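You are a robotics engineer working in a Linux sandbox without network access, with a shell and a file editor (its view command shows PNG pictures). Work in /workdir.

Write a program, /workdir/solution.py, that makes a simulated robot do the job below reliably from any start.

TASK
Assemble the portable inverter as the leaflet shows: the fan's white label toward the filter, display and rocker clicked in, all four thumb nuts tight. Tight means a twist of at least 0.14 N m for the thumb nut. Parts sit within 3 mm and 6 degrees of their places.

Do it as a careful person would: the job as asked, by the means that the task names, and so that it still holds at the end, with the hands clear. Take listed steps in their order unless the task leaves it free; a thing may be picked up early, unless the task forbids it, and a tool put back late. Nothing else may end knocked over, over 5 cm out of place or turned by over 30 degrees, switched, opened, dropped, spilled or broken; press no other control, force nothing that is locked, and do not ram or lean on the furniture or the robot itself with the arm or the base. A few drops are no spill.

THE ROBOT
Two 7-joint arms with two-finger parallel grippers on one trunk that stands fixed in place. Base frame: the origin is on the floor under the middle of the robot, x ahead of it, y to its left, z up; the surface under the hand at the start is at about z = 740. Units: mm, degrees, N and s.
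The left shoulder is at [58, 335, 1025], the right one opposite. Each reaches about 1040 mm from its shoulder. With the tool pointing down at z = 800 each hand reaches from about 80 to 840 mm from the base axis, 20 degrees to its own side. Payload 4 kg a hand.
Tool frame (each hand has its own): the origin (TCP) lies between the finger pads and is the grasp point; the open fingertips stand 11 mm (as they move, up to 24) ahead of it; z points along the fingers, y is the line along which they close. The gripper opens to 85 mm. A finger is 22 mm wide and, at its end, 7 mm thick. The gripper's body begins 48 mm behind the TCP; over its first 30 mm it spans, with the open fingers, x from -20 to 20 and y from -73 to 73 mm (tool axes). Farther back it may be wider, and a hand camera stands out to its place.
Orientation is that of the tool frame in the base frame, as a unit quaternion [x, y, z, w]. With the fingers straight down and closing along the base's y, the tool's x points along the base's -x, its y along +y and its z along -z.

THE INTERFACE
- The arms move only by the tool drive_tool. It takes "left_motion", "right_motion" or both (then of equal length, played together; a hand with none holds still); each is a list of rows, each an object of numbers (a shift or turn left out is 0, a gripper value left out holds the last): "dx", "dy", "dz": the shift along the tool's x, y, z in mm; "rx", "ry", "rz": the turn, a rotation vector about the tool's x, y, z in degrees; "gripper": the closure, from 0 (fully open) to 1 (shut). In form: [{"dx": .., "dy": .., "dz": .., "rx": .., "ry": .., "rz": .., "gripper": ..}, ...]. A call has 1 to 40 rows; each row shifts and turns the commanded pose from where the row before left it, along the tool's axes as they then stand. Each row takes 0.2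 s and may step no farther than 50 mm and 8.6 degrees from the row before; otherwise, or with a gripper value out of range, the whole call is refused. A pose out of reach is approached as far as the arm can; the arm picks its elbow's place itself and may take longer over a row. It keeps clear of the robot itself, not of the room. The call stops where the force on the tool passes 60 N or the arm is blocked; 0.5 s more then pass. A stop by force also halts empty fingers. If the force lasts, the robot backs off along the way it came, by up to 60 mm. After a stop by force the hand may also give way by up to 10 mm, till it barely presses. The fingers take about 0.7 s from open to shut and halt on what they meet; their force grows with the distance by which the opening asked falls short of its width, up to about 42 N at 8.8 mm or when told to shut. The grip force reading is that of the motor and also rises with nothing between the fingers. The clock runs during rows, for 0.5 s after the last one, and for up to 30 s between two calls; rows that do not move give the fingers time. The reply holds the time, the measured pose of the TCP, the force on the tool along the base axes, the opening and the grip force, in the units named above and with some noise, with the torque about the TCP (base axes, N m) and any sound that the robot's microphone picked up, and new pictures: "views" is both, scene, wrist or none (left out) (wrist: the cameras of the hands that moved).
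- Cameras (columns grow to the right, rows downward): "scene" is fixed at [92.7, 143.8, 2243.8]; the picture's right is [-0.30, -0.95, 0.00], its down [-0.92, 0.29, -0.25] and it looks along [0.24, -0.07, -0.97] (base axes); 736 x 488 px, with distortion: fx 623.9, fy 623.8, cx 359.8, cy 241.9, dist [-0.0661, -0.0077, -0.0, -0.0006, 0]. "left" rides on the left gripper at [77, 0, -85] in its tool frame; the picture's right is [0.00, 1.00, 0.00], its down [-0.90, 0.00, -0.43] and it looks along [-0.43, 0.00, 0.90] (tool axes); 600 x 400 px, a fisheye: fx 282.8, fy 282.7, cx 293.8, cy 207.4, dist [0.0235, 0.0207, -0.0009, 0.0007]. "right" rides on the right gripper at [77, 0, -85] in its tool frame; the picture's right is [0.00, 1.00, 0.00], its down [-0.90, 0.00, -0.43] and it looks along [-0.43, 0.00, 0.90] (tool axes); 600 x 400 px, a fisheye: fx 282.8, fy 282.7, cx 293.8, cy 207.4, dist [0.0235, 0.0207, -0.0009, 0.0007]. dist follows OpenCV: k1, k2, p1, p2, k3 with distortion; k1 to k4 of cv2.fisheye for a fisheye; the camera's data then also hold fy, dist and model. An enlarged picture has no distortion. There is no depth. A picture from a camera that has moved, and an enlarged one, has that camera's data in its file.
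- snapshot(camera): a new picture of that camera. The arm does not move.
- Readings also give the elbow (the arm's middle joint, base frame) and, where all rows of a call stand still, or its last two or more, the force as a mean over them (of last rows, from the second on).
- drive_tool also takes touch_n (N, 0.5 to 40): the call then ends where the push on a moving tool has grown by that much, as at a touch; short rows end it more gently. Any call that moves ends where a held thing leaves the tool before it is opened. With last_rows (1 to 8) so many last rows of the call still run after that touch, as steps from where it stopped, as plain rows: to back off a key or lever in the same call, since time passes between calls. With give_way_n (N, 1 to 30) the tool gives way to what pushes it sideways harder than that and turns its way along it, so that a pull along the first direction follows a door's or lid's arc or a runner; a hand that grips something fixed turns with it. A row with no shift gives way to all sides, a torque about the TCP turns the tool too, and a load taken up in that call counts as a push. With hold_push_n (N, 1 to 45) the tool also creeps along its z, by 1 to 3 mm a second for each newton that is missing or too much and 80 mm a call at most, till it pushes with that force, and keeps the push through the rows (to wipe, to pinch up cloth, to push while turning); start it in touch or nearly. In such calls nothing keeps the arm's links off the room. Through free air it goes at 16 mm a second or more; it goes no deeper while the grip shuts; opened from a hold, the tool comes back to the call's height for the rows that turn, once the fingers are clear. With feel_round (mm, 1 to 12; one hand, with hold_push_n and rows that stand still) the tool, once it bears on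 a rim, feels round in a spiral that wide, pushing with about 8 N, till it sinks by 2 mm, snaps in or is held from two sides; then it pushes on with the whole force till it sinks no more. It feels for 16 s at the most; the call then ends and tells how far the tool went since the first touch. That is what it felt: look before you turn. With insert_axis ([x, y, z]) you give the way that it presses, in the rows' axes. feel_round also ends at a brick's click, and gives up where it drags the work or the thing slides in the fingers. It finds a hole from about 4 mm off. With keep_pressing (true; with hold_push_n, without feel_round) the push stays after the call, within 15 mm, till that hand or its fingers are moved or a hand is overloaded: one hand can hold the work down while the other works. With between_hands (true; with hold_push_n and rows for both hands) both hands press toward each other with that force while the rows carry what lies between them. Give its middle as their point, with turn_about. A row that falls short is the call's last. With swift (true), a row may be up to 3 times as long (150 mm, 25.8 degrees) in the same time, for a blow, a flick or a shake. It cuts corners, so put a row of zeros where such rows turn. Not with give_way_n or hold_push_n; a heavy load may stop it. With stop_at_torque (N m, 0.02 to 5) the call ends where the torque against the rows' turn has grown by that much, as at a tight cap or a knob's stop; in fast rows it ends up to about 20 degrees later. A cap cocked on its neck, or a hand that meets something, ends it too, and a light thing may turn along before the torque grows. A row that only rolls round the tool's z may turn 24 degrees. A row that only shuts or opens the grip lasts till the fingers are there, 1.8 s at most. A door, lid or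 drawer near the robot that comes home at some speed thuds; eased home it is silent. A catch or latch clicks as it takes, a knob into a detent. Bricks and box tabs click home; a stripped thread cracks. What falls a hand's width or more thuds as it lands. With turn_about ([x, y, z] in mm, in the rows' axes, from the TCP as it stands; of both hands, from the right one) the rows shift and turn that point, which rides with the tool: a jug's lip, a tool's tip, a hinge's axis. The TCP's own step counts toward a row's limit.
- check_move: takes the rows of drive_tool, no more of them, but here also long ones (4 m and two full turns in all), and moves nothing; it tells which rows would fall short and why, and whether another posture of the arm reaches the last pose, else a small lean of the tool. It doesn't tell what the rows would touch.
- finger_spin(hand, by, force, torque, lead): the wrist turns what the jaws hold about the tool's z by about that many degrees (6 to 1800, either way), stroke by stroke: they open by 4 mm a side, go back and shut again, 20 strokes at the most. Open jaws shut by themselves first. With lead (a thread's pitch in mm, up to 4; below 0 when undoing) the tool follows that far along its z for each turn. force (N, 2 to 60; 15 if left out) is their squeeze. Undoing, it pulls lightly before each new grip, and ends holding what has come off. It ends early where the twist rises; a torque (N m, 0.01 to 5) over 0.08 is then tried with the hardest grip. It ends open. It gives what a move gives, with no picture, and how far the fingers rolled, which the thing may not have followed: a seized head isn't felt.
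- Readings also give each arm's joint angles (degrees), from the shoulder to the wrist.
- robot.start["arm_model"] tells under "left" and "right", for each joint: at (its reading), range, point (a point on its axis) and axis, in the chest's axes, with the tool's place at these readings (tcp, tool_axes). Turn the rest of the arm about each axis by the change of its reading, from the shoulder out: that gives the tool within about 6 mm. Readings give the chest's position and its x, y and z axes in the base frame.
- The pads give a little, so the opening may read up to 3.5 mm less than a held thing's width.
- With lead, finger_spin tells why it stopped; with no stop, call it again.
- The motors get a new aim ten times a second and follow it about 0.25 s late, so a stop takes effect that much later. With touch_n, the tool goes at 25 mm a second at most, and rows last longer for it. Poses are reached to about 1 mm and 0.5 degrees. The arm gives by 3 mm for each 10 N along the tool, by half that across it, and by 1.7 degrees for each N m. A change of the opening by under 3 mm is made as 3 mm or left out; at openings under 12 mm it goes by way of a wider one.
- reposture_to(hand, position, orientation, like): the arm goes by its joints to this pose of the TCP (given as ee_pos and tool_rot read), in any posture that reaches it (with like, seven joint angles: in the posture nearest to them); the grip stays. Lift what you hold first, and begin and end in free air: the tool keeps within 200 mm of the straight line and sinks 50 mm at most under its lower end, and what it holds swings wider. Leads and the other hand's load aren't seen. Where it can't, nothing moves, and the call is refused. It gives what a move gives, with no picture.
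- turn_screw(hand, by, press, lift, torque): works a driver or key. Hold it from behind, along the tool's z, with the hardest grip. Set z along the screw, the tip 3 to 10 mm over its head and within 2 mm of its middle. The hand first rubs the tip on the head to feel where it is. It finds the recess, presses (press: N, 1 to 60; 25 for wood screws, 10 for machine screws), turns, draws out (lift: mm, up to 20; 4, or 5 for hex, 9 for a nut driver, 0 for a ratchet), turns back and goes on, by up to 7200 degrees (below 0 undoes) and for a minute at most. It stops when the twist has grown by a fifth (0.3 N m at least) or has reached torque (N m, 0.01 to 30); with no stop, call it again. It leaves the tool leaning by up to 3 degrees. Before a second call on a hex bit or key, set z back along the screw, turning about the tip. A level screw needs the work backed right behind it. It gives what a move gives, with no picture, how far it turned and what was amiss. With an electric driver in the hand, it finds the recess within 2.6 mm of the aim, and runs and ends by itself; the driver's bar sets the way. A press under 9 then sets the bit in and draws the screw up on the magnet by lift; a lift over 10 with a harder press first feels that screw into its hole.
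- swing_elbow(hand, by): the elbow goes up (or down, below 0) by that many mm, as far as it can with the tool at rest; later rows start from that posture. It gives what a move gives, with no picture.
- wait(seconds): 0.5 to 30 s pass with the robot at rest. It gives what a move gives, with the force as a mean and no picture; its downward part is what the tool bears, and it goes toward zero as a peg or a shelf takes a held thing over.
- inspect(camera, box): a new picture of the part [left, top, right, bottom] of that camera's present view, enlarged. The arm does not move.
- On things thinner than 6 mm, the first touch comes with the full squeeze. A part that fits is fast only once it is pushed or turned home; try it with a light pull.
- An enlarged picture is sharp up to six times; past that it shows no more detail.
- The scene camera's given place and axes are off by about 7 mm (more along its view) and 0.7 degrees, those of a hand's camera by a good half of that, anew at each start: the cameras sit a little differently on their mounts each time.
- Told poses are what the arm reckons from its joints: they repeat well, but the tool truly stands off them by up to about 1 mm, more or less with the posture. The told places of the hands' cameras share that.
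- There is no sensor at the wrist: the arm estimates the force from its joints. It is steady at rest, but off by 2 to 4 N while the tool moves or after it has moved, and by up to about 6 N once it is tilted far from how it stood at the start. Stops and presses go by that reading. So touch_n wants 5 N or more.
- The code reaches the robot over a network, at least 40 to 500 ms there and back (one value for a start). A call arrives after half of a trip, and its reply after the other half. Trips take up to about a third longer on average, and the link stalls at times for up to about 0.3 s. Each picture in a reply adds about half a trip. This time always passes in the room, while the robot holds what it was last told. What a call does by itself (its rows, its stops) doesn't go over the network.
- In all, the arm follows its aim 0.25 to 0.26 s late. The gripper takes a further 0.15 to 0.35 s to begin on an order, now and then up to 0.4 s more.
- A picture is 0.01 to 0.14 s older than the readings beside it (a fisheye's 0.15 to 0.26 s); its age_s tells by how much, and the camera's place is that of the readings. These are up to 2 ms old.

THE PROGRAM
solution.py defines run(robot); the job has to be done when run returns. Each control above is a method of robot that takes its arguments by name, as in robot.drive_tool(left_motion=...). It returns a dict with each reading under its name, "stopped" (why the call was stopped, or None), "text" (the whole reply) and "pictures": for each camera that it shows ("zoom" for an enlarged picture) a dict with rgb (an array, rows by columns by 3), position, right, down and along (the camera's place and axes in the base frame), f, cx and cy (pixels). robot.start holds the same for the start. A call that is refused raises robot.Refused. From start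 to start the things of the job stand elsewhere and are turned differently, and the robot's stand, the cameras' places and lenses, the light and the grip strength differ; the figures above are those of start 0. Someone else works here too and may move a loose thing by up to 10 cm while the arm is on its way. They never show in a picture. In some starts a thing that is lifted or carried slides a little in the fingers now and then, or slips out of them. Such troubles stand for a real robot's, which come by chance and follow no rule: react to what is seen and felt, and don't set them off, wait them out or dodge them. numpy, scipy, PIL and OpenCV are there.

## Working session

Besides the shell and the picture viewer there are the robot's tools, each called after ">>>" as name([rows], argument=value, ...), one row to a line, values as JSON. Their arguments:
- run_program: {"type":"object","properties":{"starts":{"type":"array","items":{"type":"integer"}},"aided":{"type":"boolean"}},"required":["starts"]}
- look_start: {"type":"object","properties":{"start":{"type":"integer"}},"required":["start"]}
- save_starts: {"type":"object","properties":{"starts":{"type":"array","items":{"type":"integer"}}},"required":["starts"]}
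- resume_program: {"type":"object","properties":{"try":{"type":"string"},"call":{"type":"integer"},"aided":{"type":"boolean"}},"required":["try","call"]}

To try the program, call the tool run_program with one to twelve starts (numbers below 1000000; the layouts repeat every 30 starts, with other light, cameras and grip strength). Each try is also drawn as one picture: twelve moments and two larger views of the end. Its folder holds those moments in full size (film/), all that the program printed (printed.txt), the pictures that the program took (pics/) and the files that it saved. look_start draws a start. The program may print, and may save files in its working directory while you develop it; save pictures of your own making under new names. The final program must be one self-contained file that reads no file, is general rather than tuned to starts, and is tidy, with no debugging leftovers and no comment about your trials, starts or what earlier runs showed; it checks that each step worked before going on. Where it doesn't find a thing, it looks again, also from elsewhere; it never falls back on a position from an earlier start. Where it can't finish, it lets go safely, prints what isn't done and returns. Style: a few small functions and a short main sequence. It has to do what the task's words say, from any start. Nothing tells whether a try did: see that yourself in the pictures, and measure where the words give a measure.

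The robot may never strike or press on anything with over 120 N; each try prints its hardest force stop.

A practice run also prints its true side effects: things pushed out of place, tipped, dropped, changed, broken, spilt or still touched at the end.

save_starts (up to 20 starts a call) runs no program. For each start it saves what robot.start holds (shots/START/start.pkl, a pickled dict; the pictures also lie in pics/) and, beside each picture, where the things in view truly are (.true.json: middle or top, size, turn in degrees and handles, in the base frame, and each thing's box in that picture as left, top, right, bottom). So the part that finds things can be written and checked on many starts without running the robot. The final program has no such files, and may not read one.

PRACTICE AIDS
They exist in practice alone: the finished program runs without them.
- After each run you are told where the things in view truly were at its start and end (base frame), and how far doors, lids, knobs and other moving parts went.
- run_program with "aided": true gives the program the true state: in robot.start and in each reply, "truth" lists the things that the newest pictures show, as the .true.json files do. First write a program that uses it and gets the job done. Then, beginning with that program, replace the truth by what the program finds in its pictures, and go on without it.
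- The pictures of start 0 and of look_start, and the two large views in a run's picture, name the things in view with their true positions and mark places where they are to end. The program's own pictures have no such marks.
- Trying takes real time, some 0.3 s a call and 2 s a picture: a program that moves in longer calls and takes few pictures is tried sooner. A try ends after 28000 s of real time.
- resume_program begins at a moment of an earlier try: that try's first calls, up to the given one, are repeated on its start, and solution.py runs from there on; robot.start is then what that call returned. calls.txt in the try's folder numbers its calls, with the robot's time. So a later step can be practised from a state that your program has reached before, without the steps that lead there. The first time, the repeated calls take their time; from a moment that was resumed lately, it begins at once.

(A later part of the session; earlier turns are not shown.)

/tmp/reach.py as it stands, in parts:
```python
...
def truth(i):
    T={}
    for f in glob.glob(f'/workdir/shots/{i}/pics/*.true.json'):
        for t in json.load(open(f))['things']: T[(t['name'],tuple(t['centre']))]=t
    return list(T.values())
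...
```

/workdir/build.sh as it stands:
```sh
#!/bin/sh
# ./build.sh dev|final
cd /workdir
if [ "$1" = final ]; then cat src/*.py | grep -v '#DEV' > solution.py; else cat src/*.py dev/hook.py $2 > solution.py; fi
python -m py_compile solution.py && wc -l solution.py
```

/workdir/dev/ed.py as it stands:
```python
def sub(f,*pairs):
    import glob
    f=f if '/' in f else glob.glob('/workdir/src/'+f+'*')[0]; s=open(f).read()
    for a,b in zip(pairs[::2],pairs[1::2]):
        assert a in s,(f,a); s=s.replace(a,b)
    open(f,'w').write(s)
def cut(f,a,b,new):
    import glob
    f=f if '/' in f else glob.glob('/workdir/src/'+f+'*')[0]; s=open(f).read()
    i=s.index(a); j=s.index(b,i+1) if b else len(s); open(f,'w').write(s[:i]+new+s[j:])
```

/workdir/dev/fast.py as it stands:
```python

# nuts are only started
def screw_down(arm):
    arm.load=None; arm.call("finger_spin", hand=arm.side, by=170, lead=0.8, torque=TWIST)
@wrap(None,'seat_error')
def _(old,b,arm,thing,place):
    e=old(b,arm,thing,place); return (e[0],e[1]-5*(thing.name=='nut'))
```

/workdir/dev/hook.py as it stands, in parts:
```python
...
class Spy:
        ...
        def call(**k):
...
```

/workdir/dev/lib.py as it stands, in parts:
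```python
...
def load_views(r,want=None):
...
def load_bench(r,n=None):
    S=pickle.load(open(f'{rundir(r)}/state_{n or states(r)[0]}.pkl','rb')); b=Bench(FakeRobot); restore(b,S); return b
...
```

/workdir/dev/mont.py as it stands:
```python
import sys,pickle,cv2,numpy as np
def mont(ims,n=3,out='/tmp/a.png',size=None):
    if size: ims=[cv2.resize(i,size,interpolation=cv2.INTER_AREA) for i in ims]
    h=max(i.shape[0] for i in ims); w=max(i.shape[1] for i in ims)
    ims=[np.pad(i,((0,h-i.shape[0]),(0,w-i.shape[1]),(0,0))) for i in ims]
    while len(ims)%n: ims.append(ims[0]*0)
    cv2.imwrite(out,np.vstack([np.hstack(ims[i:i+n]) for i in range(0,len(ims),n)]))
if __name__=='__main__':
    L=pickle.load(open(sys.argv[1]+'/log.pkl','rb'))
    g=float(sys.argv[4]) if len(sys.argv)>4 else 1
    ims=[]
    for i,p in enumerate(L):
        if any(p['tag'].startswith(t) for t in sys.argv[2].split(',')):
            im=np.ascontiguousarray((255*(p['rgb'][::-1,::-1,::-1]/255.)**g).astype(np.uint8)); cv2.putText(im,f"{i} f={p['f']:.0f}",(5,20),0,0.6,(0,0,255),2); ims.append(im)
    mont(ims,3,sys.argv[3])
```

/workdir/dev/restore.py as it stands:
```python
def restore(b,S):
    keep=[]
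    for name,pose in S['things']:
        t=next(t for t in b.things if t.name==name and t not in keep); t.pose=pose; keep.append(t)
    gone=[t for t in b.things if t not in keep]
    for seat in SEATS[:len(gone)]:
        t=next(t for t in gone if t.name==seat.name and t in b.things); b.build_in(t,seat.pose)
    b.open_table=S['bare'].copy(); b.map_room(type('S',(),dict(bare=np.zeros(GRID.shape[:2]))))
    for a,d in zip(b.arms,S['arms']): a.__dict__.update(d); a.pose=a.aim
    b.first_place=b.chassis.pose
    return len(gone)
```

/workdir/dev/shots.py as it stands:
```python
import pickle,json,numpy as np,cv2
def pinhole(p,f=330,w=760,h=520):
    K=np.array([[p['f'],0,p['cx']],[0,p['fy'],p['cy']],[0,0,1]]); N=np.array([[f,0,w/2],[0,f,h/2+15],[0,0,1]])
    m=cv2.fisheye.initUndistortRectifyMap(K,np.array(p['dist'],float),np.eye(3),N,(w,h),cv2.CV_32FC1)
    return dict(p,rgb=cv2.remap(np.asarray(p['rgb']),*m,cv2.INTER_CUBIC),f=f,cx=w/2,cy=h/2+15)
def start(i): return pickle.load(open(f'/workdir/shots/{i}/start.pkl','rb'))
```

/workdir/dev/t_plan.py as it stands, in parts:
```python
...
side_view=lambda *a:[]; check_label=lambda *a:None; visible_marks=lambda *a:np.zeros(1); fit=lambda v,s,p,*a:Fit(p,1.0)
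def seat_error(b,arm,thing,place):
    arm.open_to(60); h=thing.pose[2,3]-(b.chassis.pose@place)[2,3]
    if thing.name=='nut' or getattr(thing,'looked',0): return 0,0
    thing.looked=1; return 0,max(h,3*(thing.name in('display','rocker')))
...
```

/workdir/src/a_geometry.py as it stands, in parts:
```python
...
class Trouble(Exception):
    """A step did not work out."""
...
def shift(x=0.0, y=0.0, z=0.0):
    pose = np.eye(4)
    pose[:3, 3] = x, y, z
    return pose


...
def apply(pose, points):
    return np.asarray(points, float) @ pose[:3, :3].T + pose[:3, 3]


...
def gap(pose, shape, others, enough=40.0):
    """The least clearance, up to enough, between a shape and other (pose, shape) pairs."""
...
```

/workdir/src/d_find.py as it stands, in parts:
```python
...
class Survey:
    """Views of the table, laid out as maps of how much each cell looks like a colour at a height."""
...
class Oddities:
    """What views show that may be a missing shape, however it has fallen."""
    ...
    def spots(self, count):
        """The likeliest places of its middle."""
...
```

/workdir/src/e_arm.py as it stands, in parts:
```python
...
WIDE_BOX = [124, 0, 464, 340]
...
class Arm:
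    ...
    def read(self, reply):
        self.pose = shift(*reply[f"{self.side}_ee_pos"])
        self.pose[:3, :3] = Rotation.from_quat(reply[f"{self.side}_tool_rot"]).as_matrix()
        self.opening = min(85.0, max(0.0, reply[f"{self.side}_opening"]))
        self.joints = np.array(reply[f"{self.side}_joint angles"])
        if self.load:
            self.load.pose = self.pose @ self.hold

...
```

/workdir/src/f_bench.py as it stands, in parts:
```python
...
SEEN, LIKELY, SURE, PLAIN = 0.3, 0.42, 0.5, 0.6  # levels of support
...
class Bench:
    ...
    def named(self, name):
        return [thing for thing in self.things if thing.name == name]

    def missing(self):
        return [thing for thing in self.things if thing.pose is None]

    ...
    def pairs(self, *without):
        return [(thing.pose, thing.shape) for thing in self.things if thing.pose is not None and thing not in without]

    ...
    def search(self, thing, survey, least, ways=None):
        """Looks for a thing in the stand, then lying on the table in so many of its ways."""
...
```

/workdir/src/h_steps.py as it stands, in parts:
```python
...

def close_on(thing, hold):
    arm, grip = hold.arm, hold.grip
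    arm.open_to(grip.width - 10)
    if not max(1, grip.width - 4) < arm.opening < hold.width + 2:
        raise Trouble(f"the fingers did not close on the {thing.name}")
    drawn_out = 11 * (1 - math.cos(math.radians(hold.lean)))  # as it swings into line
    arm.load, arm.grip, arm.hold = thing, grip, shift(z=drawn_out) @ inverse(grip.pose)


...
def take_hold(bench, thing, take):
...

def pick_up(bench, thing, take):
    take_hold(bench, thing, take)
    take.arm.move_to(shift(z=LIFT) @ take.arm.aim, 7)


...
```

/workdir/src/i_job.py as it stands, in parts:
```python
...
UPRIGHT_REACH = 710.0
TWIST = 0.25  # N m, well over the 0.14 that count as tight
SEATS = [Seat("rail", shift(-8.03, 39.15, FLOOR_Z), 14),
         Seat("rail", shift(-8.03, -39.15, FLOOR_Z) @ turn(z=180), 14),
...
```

View /tmp/a.png

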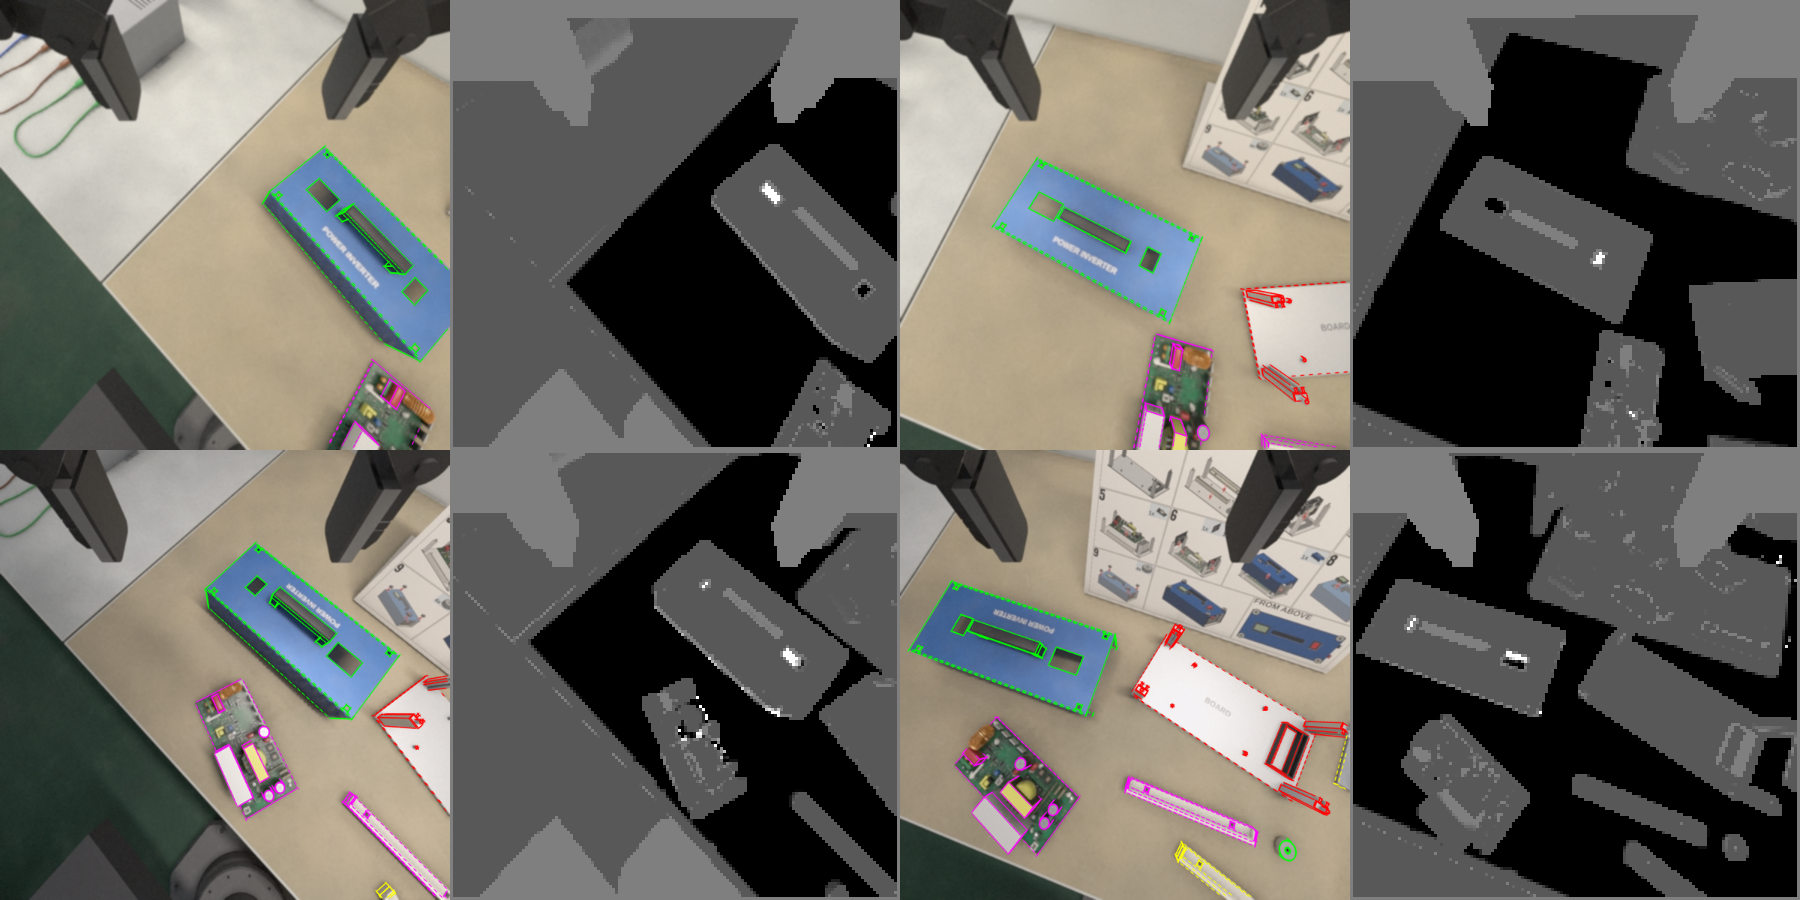

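```bash
cd /workdir && export OMP_NUM_THREADS=1 OPENBLAS_NUM_THREADS=1; cat > /tmp/t.py <<'E'
exec(open('/workdir/dev/lib.py').read())
ims=[]
for run in sys.argv[1:]:
    L=int(run.split('start')[1])%30
    b=load_bench(run); V=load_views(run)
    W=[v for v in V.values() if v.m['box']==WIDE_BOX][:6]; S=Survey(W)
    for n in ('outlet','louvre'): b.named(n)[0].pose=None
    print([(x['name'],x['centre']) for x in truth(L) if 'plate' in x['name']])
    for n in ('outlet','louvre'):
        t=b.named(n)[0]; f=b.search(t,S,SEEN,ways=1); print(n,f.support,f.pose is not None and apply(f.pose,t.shape.middle)); t.pose=f.pose if f.support>SURE else None
    for t in b.missing():
        f=b.search(t,S,SEEN); print('hunt',t.name,f.support,f.pose is not None and apply(f.pose,t.shape.middle),[(s,round(float(Oddities.score),2)) for s in Oddities(W,t.shape,b.pairs(),b.open_table).spots(2)])
E
(python /tmp/t.py 014_start123 > /tmp/l0.txt 2>&1 & python /tmp/t.py 014_start127 >/tmp/l1.txt 2>&1; wait); cat /tmp/l0.txt /tmp/l1.txt
```

```text
[('louvred end plate', [536.0, -405.0, 755.0]), ('outlet end plate', [479.0, -264.0, 785.0]), ('plate stand', [489.0, -314.0, 758.0])]
outlet 0.7750121893298334 [ 479.39 -264.11  784.9 ]
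louvre 0.8228264032295501 [ 536.36 -404.65  755.68]
[('louvred end plate', [568.0, -246.0, 755.0]), ('outlet end plate', [571.0, -90.0, 785.0]), ('plate stand', [561.0, -140.0, 758.0])]
outlet 0.7168761513676333 [570.64 -90.13 784.9 ]
louvre 0.7874433859304695 [ 567.13 -246.    753.74]
```

```bash
cd /workdir && grep -l "'by': 1800" runs/*/log.txt; for f in $(grep -l "'by': 1800" runs/*/log.txt | tail -2); do echo $f; grep -E "finger|HEIGHT nut|ERROR nut|FIT refit nut" $f | cut -c1-420 | tail -32; done
```

```text
runs/012_start100/log.txt
runs/017_start154/log.txt
runs/012_start100/log.txt
  FIT refit nut v[110] s=0.93 c=0.91 n=[87] d=[ 0.91  0.59  0.    0.    0.   16.71]
  FIT refit nut v[114] s=0.84 c=0.87 n=[88] d=[ 0.14 -0.09  0.    0.    0.   12.19]
  FIT refit nut v[124, 126] s=0.91 c=0.88 n=[67, 19] d=[-0.09 -0.92  0.7  -0.38  0.33 -0.  ]
  FIT refit nut v[124, 126] s=0.91 c=0.88 n=[67, 19] d=[-0.05 -0.82  0.63 -0.   -0.    0.  ]
  FIT refit nut v[130, 132] s=0.92 c=0.86 n=[73, 19] d=[-0.41 -0.34 -0.04 -0.31  0.56  1.36]
  FIT refit nut v[130, 132] s=0.91 c=0.85 n=[72, 19] d=[-0.35 -0.25 -0.11 -0.   -0.    0.  ]
HEIGHT nut 5.181596233545633
  #136 t=947.7 finger r  {'by': 90, 'lead': 0.8, 'torque': 0.2} p=[601.5, -142.1, 855.5] F=[-0.8, -0.4, -0.9] op=32.9/0.1   fingers rolled: 90.0 | strokes: 2
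  FIT refit nut v[138, 140] s=0.89 c=0.88 n=[87, 6] d=[ 0.21  0.95 -0.51 -0.37  0.09 -3.6 ]
ERROR nut (np.float64(1.3273014774363814), np.float64(4.7369940557905466))
  #141 t=984.5 finger r  {'by': 360, 'lead': 0.8, 'torque': 0.2} p=[600.9, -141.1, 855.1] F=[-0.5, -0.3, -0.2] op=32.9/0.1   fingers rolled: 360.0 | strokes: 3
  FIT refit nut v[143, 145] s=0.89 c=0.87 n=[96, 4] d=[ 0.14 -0.26 -0.75  0.14 -0.21 -2.31]
ERROR nut (np.float64(1.0450009808810428), np.float64(3.992247272845816))
  #146 t=1047.0 finger r  {'by': 720, 'lead': 0.8, 'torque': 0.2} p=[601.1, -141.2, 853.7] F=[-1.8, -1.0, 0.5] op=32.9/0.0   fingers rolled: 720.0 | strokes: 5
  FIT refit nut v[148, 150] s=0.89 c=0.87 n=[96, 4] d=[-0.09 -0.03 -1.48 -0.15  0.07  0.18]
ERROR nut (np.float64(1.028749090216028), np.float64(2.518969611032844))
  #151 t=1125.6 finger r  {'by': 1800, 'lead': 0.8, 'torque': 0.2} p=[600.7, -140.5, 850.8] F=[-1.4, -1.2, -0.9] op=32.5/0.0   fingers rolled: 940.0 | strokes: 6
  FIT refit nut v[153, 155] s=0.84 c=0.77 n=[96, 2] d=[-0.2   0.28 -1.71  0.02  0.49  2.8 ]
ERROR nut (np.float64(1.3376175777080073), np.float64(0.8074198242542252))
  #156 t=1154.4 finger r  {'by': 1800, 'lead': 0.8, 'torque': 0.2} p=[601.1, -141.0, 851.1] F=[1.7, -2.3, 0.6] op=33.2/0.1  STOP the twist at the wrist rose to the torque asked for fingers rolled: 71.0 | strokes: 3 | stopped: the twist at the wrist rose to the torque asked for
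  FIT refit nut v[158, 160] s=0.92 c=0.82 n=[87, 87] d=[ 0.38 -0.32 -0.5   0.21 -0.32  3.96]
ERROR nut (np.float64(0.9647053759628148), np.float64(0.2493058527412586))
  FIT refit nut v[165, 167] s=0.90 c=0.86 n=[96, 96] d=[-0.05  0.11  0.04 -0.21 -0.01 -1.04]
ERROR nut (np.float64(1.0692971406014395), np.float64(0.3253289439719538))
runs/017_start154/log.txt
  FIT refit nut v[570, 572] s=0.84 c=0.81 n=[96, 96] d=[ 0.41 -0.47 -4.32  0.14 -0.15  3.55]
ERROR nut 0.62 0.26
  FIT refit nut v[578] s=0.93 c=0.91 n=[91] d=[ 0.53 -0.08  0.    0.    0.    0.12]
  FIT refit nut v[582] s=0.88 c=0.82 n=[96] d=[ 0.27 -0.15  0.    0.    0.   -4.83]
  FIT refit nut v[594, 596] s=0.90 c=0.82 n=[69, 26] d=[ 0.39  0.35  0.26  0.14 -0.75  0.  ]
  FIT refit nut v[594, 596] s=0.89 c=0.82 n=[69, 26] d=[ 0.31  0.33  0.27 -0.   -0.   -0.  ]
  FIT refit nut v[600, 602] s=0.92 c=0.78 n=[72, 29] d=[-0.31  0.33 -0.25  0.2  -0.53  0.  ]
  FIT refit nut v[600, 602] s=0.90 c=0.79 n=[73, 29] d=[-0.37  0.29 -0.22  0.    0.   -0.  ]
HEIGHT nut True [-0.14  0.29  4.91  0.15 -0.07 -0.24] hold [-0.06  0.62  0.05  0.   -0.    0.  ]
  #607 t=1407.1 finger r  {'by': 1800, 'lead': 0.8, 'torque': 0.25} p=[578.8, -42.0, 855.0] F=[-0.8, -0.2, -1.5] op=32.8/0.0 [  46   50   35   71  -30   66 -169]  fingers rolled: 780.0 | strokes: 5
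  #608 t=1478.8 finger r  {'by': 1800, 'lead': 0.8, 'torque': 0.25} p=[578.5, -41.8, 853.9] F=[1.0, -0.7, -0.8] op=32.8/0.0 [  48   51   38   72  -31   66 -169]  fingers rolled: 900.0 | strokes: 6
  #609 t=1531.0 finger r  {'by': 1800, 'lead': 0.8, 'torque': 0.25} p=[578.2, -42.0, 853.6] F=[0.3, -1.3, 0.1] op=33.1/0.0 [ 38  48  19  72 -16  62 -95] STOP the twist at the wrist rose to the torque asked for fingers rolled: 502.0 | strokes: 5 | stopped: the twist at the wrist rose to the torque asked for
  #610 t=1542.7 finger r  {'by': 1800, 'lead': 0.8, 'torque': 0.25} p=[578.3, -42.2, 853.8] F=[-0.1, -1.0, 0.1] op=32.5/0.1 [  39   48   20   71  -17   63 -101] STOP the twist at the wrist rose to the torque asked for fingers rolled: 2.0 | strokes: 2 | stopped: the twist at the wrist rose to the torque asked for
  FIT refit nut v[615, 617] s=0.87 c=0.89 n=[87, 96] d=[ 0.17 -0.39 -4.81  0.15 -0.18  3.82]
ERROR nut 0.11 0.13
  FIT refit nut v[621] s=0.87 c=0.90 n=[96] d=[ 0.55 -0.18  0.    0.    0.    1.65]
  FIT refit nut v[625] s=0.81 c=0.81 n=[96] d=[-0.07 -0.04  0.    0.    0.   -2.83]
  FIT refit nut v[633] s=0.84 c=0.80 n=[66] d=[-0.1  -0.86  0.21 -0.19  0.14  2.06]
  FIT refit nut v[633] s=0.82 c=0.80 n=[65] d=[-0.08 -0.7   0.    0.   -0.    0.  ]
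  FIT refit nut v[643] s=0.92 c=0.91 n=[87] d=[-1.08  0.19  0.    0.    0.   -1.09]
  FIT refit nut v[647] s=0.86 c=0.84 n=[87] d=[ 0.21 -0.26  0.    0.    0.   -1.47]
  FIT refit nut v[659, 661] s=0.88 c=0.81 n=[64, 50] d=[-0.03 -0.38  0.87 -0.66 -0.21 -0.  ]
  FIT refit nut v[659, 661] s=0.87 c=0.81 n=[64, 51] d=[-0.   -0.19  0.71 -0.    0.   -0.  ]
  FIT refit nut v[665, 667] s=0.88 c=0.73 n=[64, 51] d=[ 0.19 -0.03 -0.23 -0.57 -0.29 -0.  ]
  FIT refit nut v[665, 667] s=0.87 c=0.73 n=[64, 51] d=[ 0.23  0.18 -0.42 -0.   -0.    0.  ]
HEIGHT nut True [0.31 0.06 4.75 0.09 0.07 0.07] hold [ 0.23 -0.01  0.29 -0.   -0.    0.  ]
  #672 t=1695.0 finger l  {'by': 1800, 'lead': 0.8, 'torque': 0.25} p=[586.3, 216.6, 853.5] F=[0.5, 1.0, -0.6] op=32.5/0.2 [-12  50 -46  82  39  64 168]  fingers rolled: 800.0 | strokes: 5
  #673 t=1766.9 finger l  {'by': 1800, 'lead': 0.8, 'torque': 0.25} p=[586.2, 216.4, 851.7] F=[0.1, 0.4, -0.8] op=32.5/0.0 [-14  52 -50  83  41  64 167]  fingers rolled: 900.0 | strokes: 6
  #674 t=1818.8 finger l  {'by': 1800, 'lead': 0.8, 'torque': 0.25} p=[585.9, 216.5, 850.8] F=[1.2, 0.9, -1.3] op=32.5/0.0 [  0  43 -21  83  17  56  65] STOP the twist at the wrist rose to the torque asked for fingers rolled: 476.0 | strokes: 5 | stopped: the twist at the wrist rose to the torque asked for
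  #675 t=1830.8 finger l  {'by': 1800, 'lead': 0.8, 'torque': 0.25} p=[586.0, 216.9, 850.9] F=[0.0, 0.2, -1.4] op=32.5/0.0 [ -2  44 -24  83  19  57  74] STOP the twist at the wrist rose to the torque asked for fingers rolled: 2.0 | strokes: 2 | stopped: the twist at the wrist rose to the torque asked for
  FIT refit nut v[680, 682] s=0.85 c=0.79 n=[96, 96] d=[-0.07 -0.19 -4.59 -0.56  0.23 -0.64]
ERROR nut 0.28 0.21
```

```bash
cd /workdir; cat dev/sum.py; cat dev/resume.py; ls runs | tail -30 | tr '\n' ' '; df -h /workdir | tail -1
```

```text
# one-screen summary of runs: sum.py RUNGLOB...   (Q=1: only steps with anything unusual)
import sys,glob,re,os
for g in sys.argv[1:]:
  for d in sorted(glob.glob('/workdir/runs/'+g)):
    steps=[['']]
    for l in open(d+'/log.txt'):
        l=l.strip(); o=steps[-1]
        if m:=re.match(r'== STEP (\d+) (\w+) call=(\d+)',l): steps.append([f'{m[2]}@{m[3]}'])
        elif m:=re.match(r'TAKE (\w+) (\w)\w+ w=(\d+)\S* tilt=(\d+)',l): o.append(f'{m[1] if not o[0].startswith(m[1]) else ""}[{m[2]}{m[3]} t{m[4]}]')
        elif m:=re.match(r'HEIGHT \w+ (\w)\w+ \[([^]]*)\]',l): o.append(('H' if m[1]=='T' else '!NOT-IN')+'('+','.join('%.1f'%float(x) for x in m[2].split()[:3])+')')
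        elif m:=re.match(r'ERROR \w+ (\S+) (\S+)',l): o.append('E(%.1f,%.1f)'%(float(m[1]),float(m[2])))
        elif l.startswith('Trouble'): o.append('!'+l[9:110])
        elif l.startswith('WHERE'): o.append('<'+'>'.join(l.split(' > ')[-3:])+'>')
        elif l.startswith('HEARD'): o.append(('!' if 'snap' not in l else '')+'~'+l[6:l.index('[')].strip())
        elif 'feel_round' in l: o.append('!feel')
        elif 'left the tool' in l: o.append('!LEFT')
        elif m:=re.search(r'fingers rolled: (\d+)',l): o.append('r'+m[1]+('*' if 'torque asked' in l else '!?' if 'STOP' in l else ''))
        elif l.startswith(('Not done','The inverter','== END')) or re.match(r'\w*Error',l): steps.append(['!'+l[:90]])
    print('##',os.path.basename(d),'L%d'%(int(d.split('start')[1])%30))
    print(' | '.join(' '.join(s) for s in steps if '!' in ' '.join(s) or not os.environ.get('Q')))

exec(open('/workdir/dev/restore.py').read())
def resumed(robot,path):
    S=pickle.load(open(path,'rb'))
    robot.start['pictures']={h:robot.r.snapshot(camera=h)['pictures'][h] for h in('left','right')}; Dev.n+=2
    b=Bench(robot); k=restore(b,S)
    for a in b.arms: a.read(robot.start)
    return b,k
def main(f):
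    def run(robot):
        out=sys.stdout; sys.stdout=open('log.txt','w',buffering=1); os.makedirs('ov',exist_ok=True); Dev.t0=time.time(); cv2.setNumThreads(1)
        try: f(Spy(robot))
        except Exception: traceback.print_exc(file=sys.stdout); print(traceback.format_exc()[-250:],file=out)
        print(f'== END call={Dev.n} t={Dev.t} real={time.time()-Dev.t0:.0f} cpu={time.process_time():.0f}')
    globals()['run']=run
015_start147 016_start137 016_start141 016_start142 016_start146 016_start148 016_start149 017_start153 017_start154 017_start156 017_start172 018_start181 018_start182 018_start183 018_start185 018_start186 018_start187 018_start188 018_start193 018_start197 018_start202 018_start203 018_start206 019_start186 020_start202 020_start203 021_start186 022_start186 023_start206 024_start206 /dev/vda        252G  4.2G   78G   6% /
```

```bash
cd /workdir && python - <<'E'
exec(open('dev/ed.py').read())
sub('h','''def pick_up(bench, thing, take):
    take_hold(bench, thing, take)
''','''def unscrew(arm):
    """Spins a nut off its stud, and ends holding it."""
    nut, arm.load = arm.load, None
    for _ in range(6):
        arm.call("finger_spin", hand=arm.side, by=-1800, lead=-PITCH, torque=2 * TWIST)
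        if arm.opening < arm.grip.width + 2:
            arm.load, nut.pose = nut, arm.pose @ arm.hold
            return
    raise Trouble("the nut does not come off")


def pick_up(bench, thing, take):
    take_hold(bench, thing, take)
    if thing.name == "nut" and gap(thing.pose, thing.shape, [(bench.chassis.pose, bench.chassis.shape)]) < -2.5:
        unscrew(take.arm)
''')
sub('i','TWIST = 0.25  # N m, well over the 0.14 that count as tight\n','')
sub('h','''def close_on(''','''PITCH = 0.8
TWIST = 0.25  # N m, well over the 0.14 that count as tight


def close_on(''')
cut('i','def screw_down','def seat_error','''def screw_down(arm, height):
    """Spins the held nut down from a height till the twist stops the hand twice running."""
    nut, arm.load, stops, rolled = arm.load, None, 0, 0
    for _ in range(7):
        reply = arm.call("finger_spin", hand=arm.side, by=1800, lead=PITCH, torque=TWIST)
        stops = stops + 1 if "torque asked" in (reply["stopped"] or "") else 0
        rolled += reply["fingers rolled"]
        if stops >= 2 and reply["fingers rolled"] < 20:
            nut.pose = shift(z=-min(height, PITCH * rolled / 360)) @ nut.pose
            return
    raise Trouble("the nut does not get tight")


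''')
sub('i','        screw_down(arm)\n','        screw_down(arm, seat.short)\n')
sub('/workdir/dev/fast.py','def screw_down(arm):','def screw_down(arm,h):')
E
./build.sh dev dev/fast.py
```

```text
2056 solution.py
```

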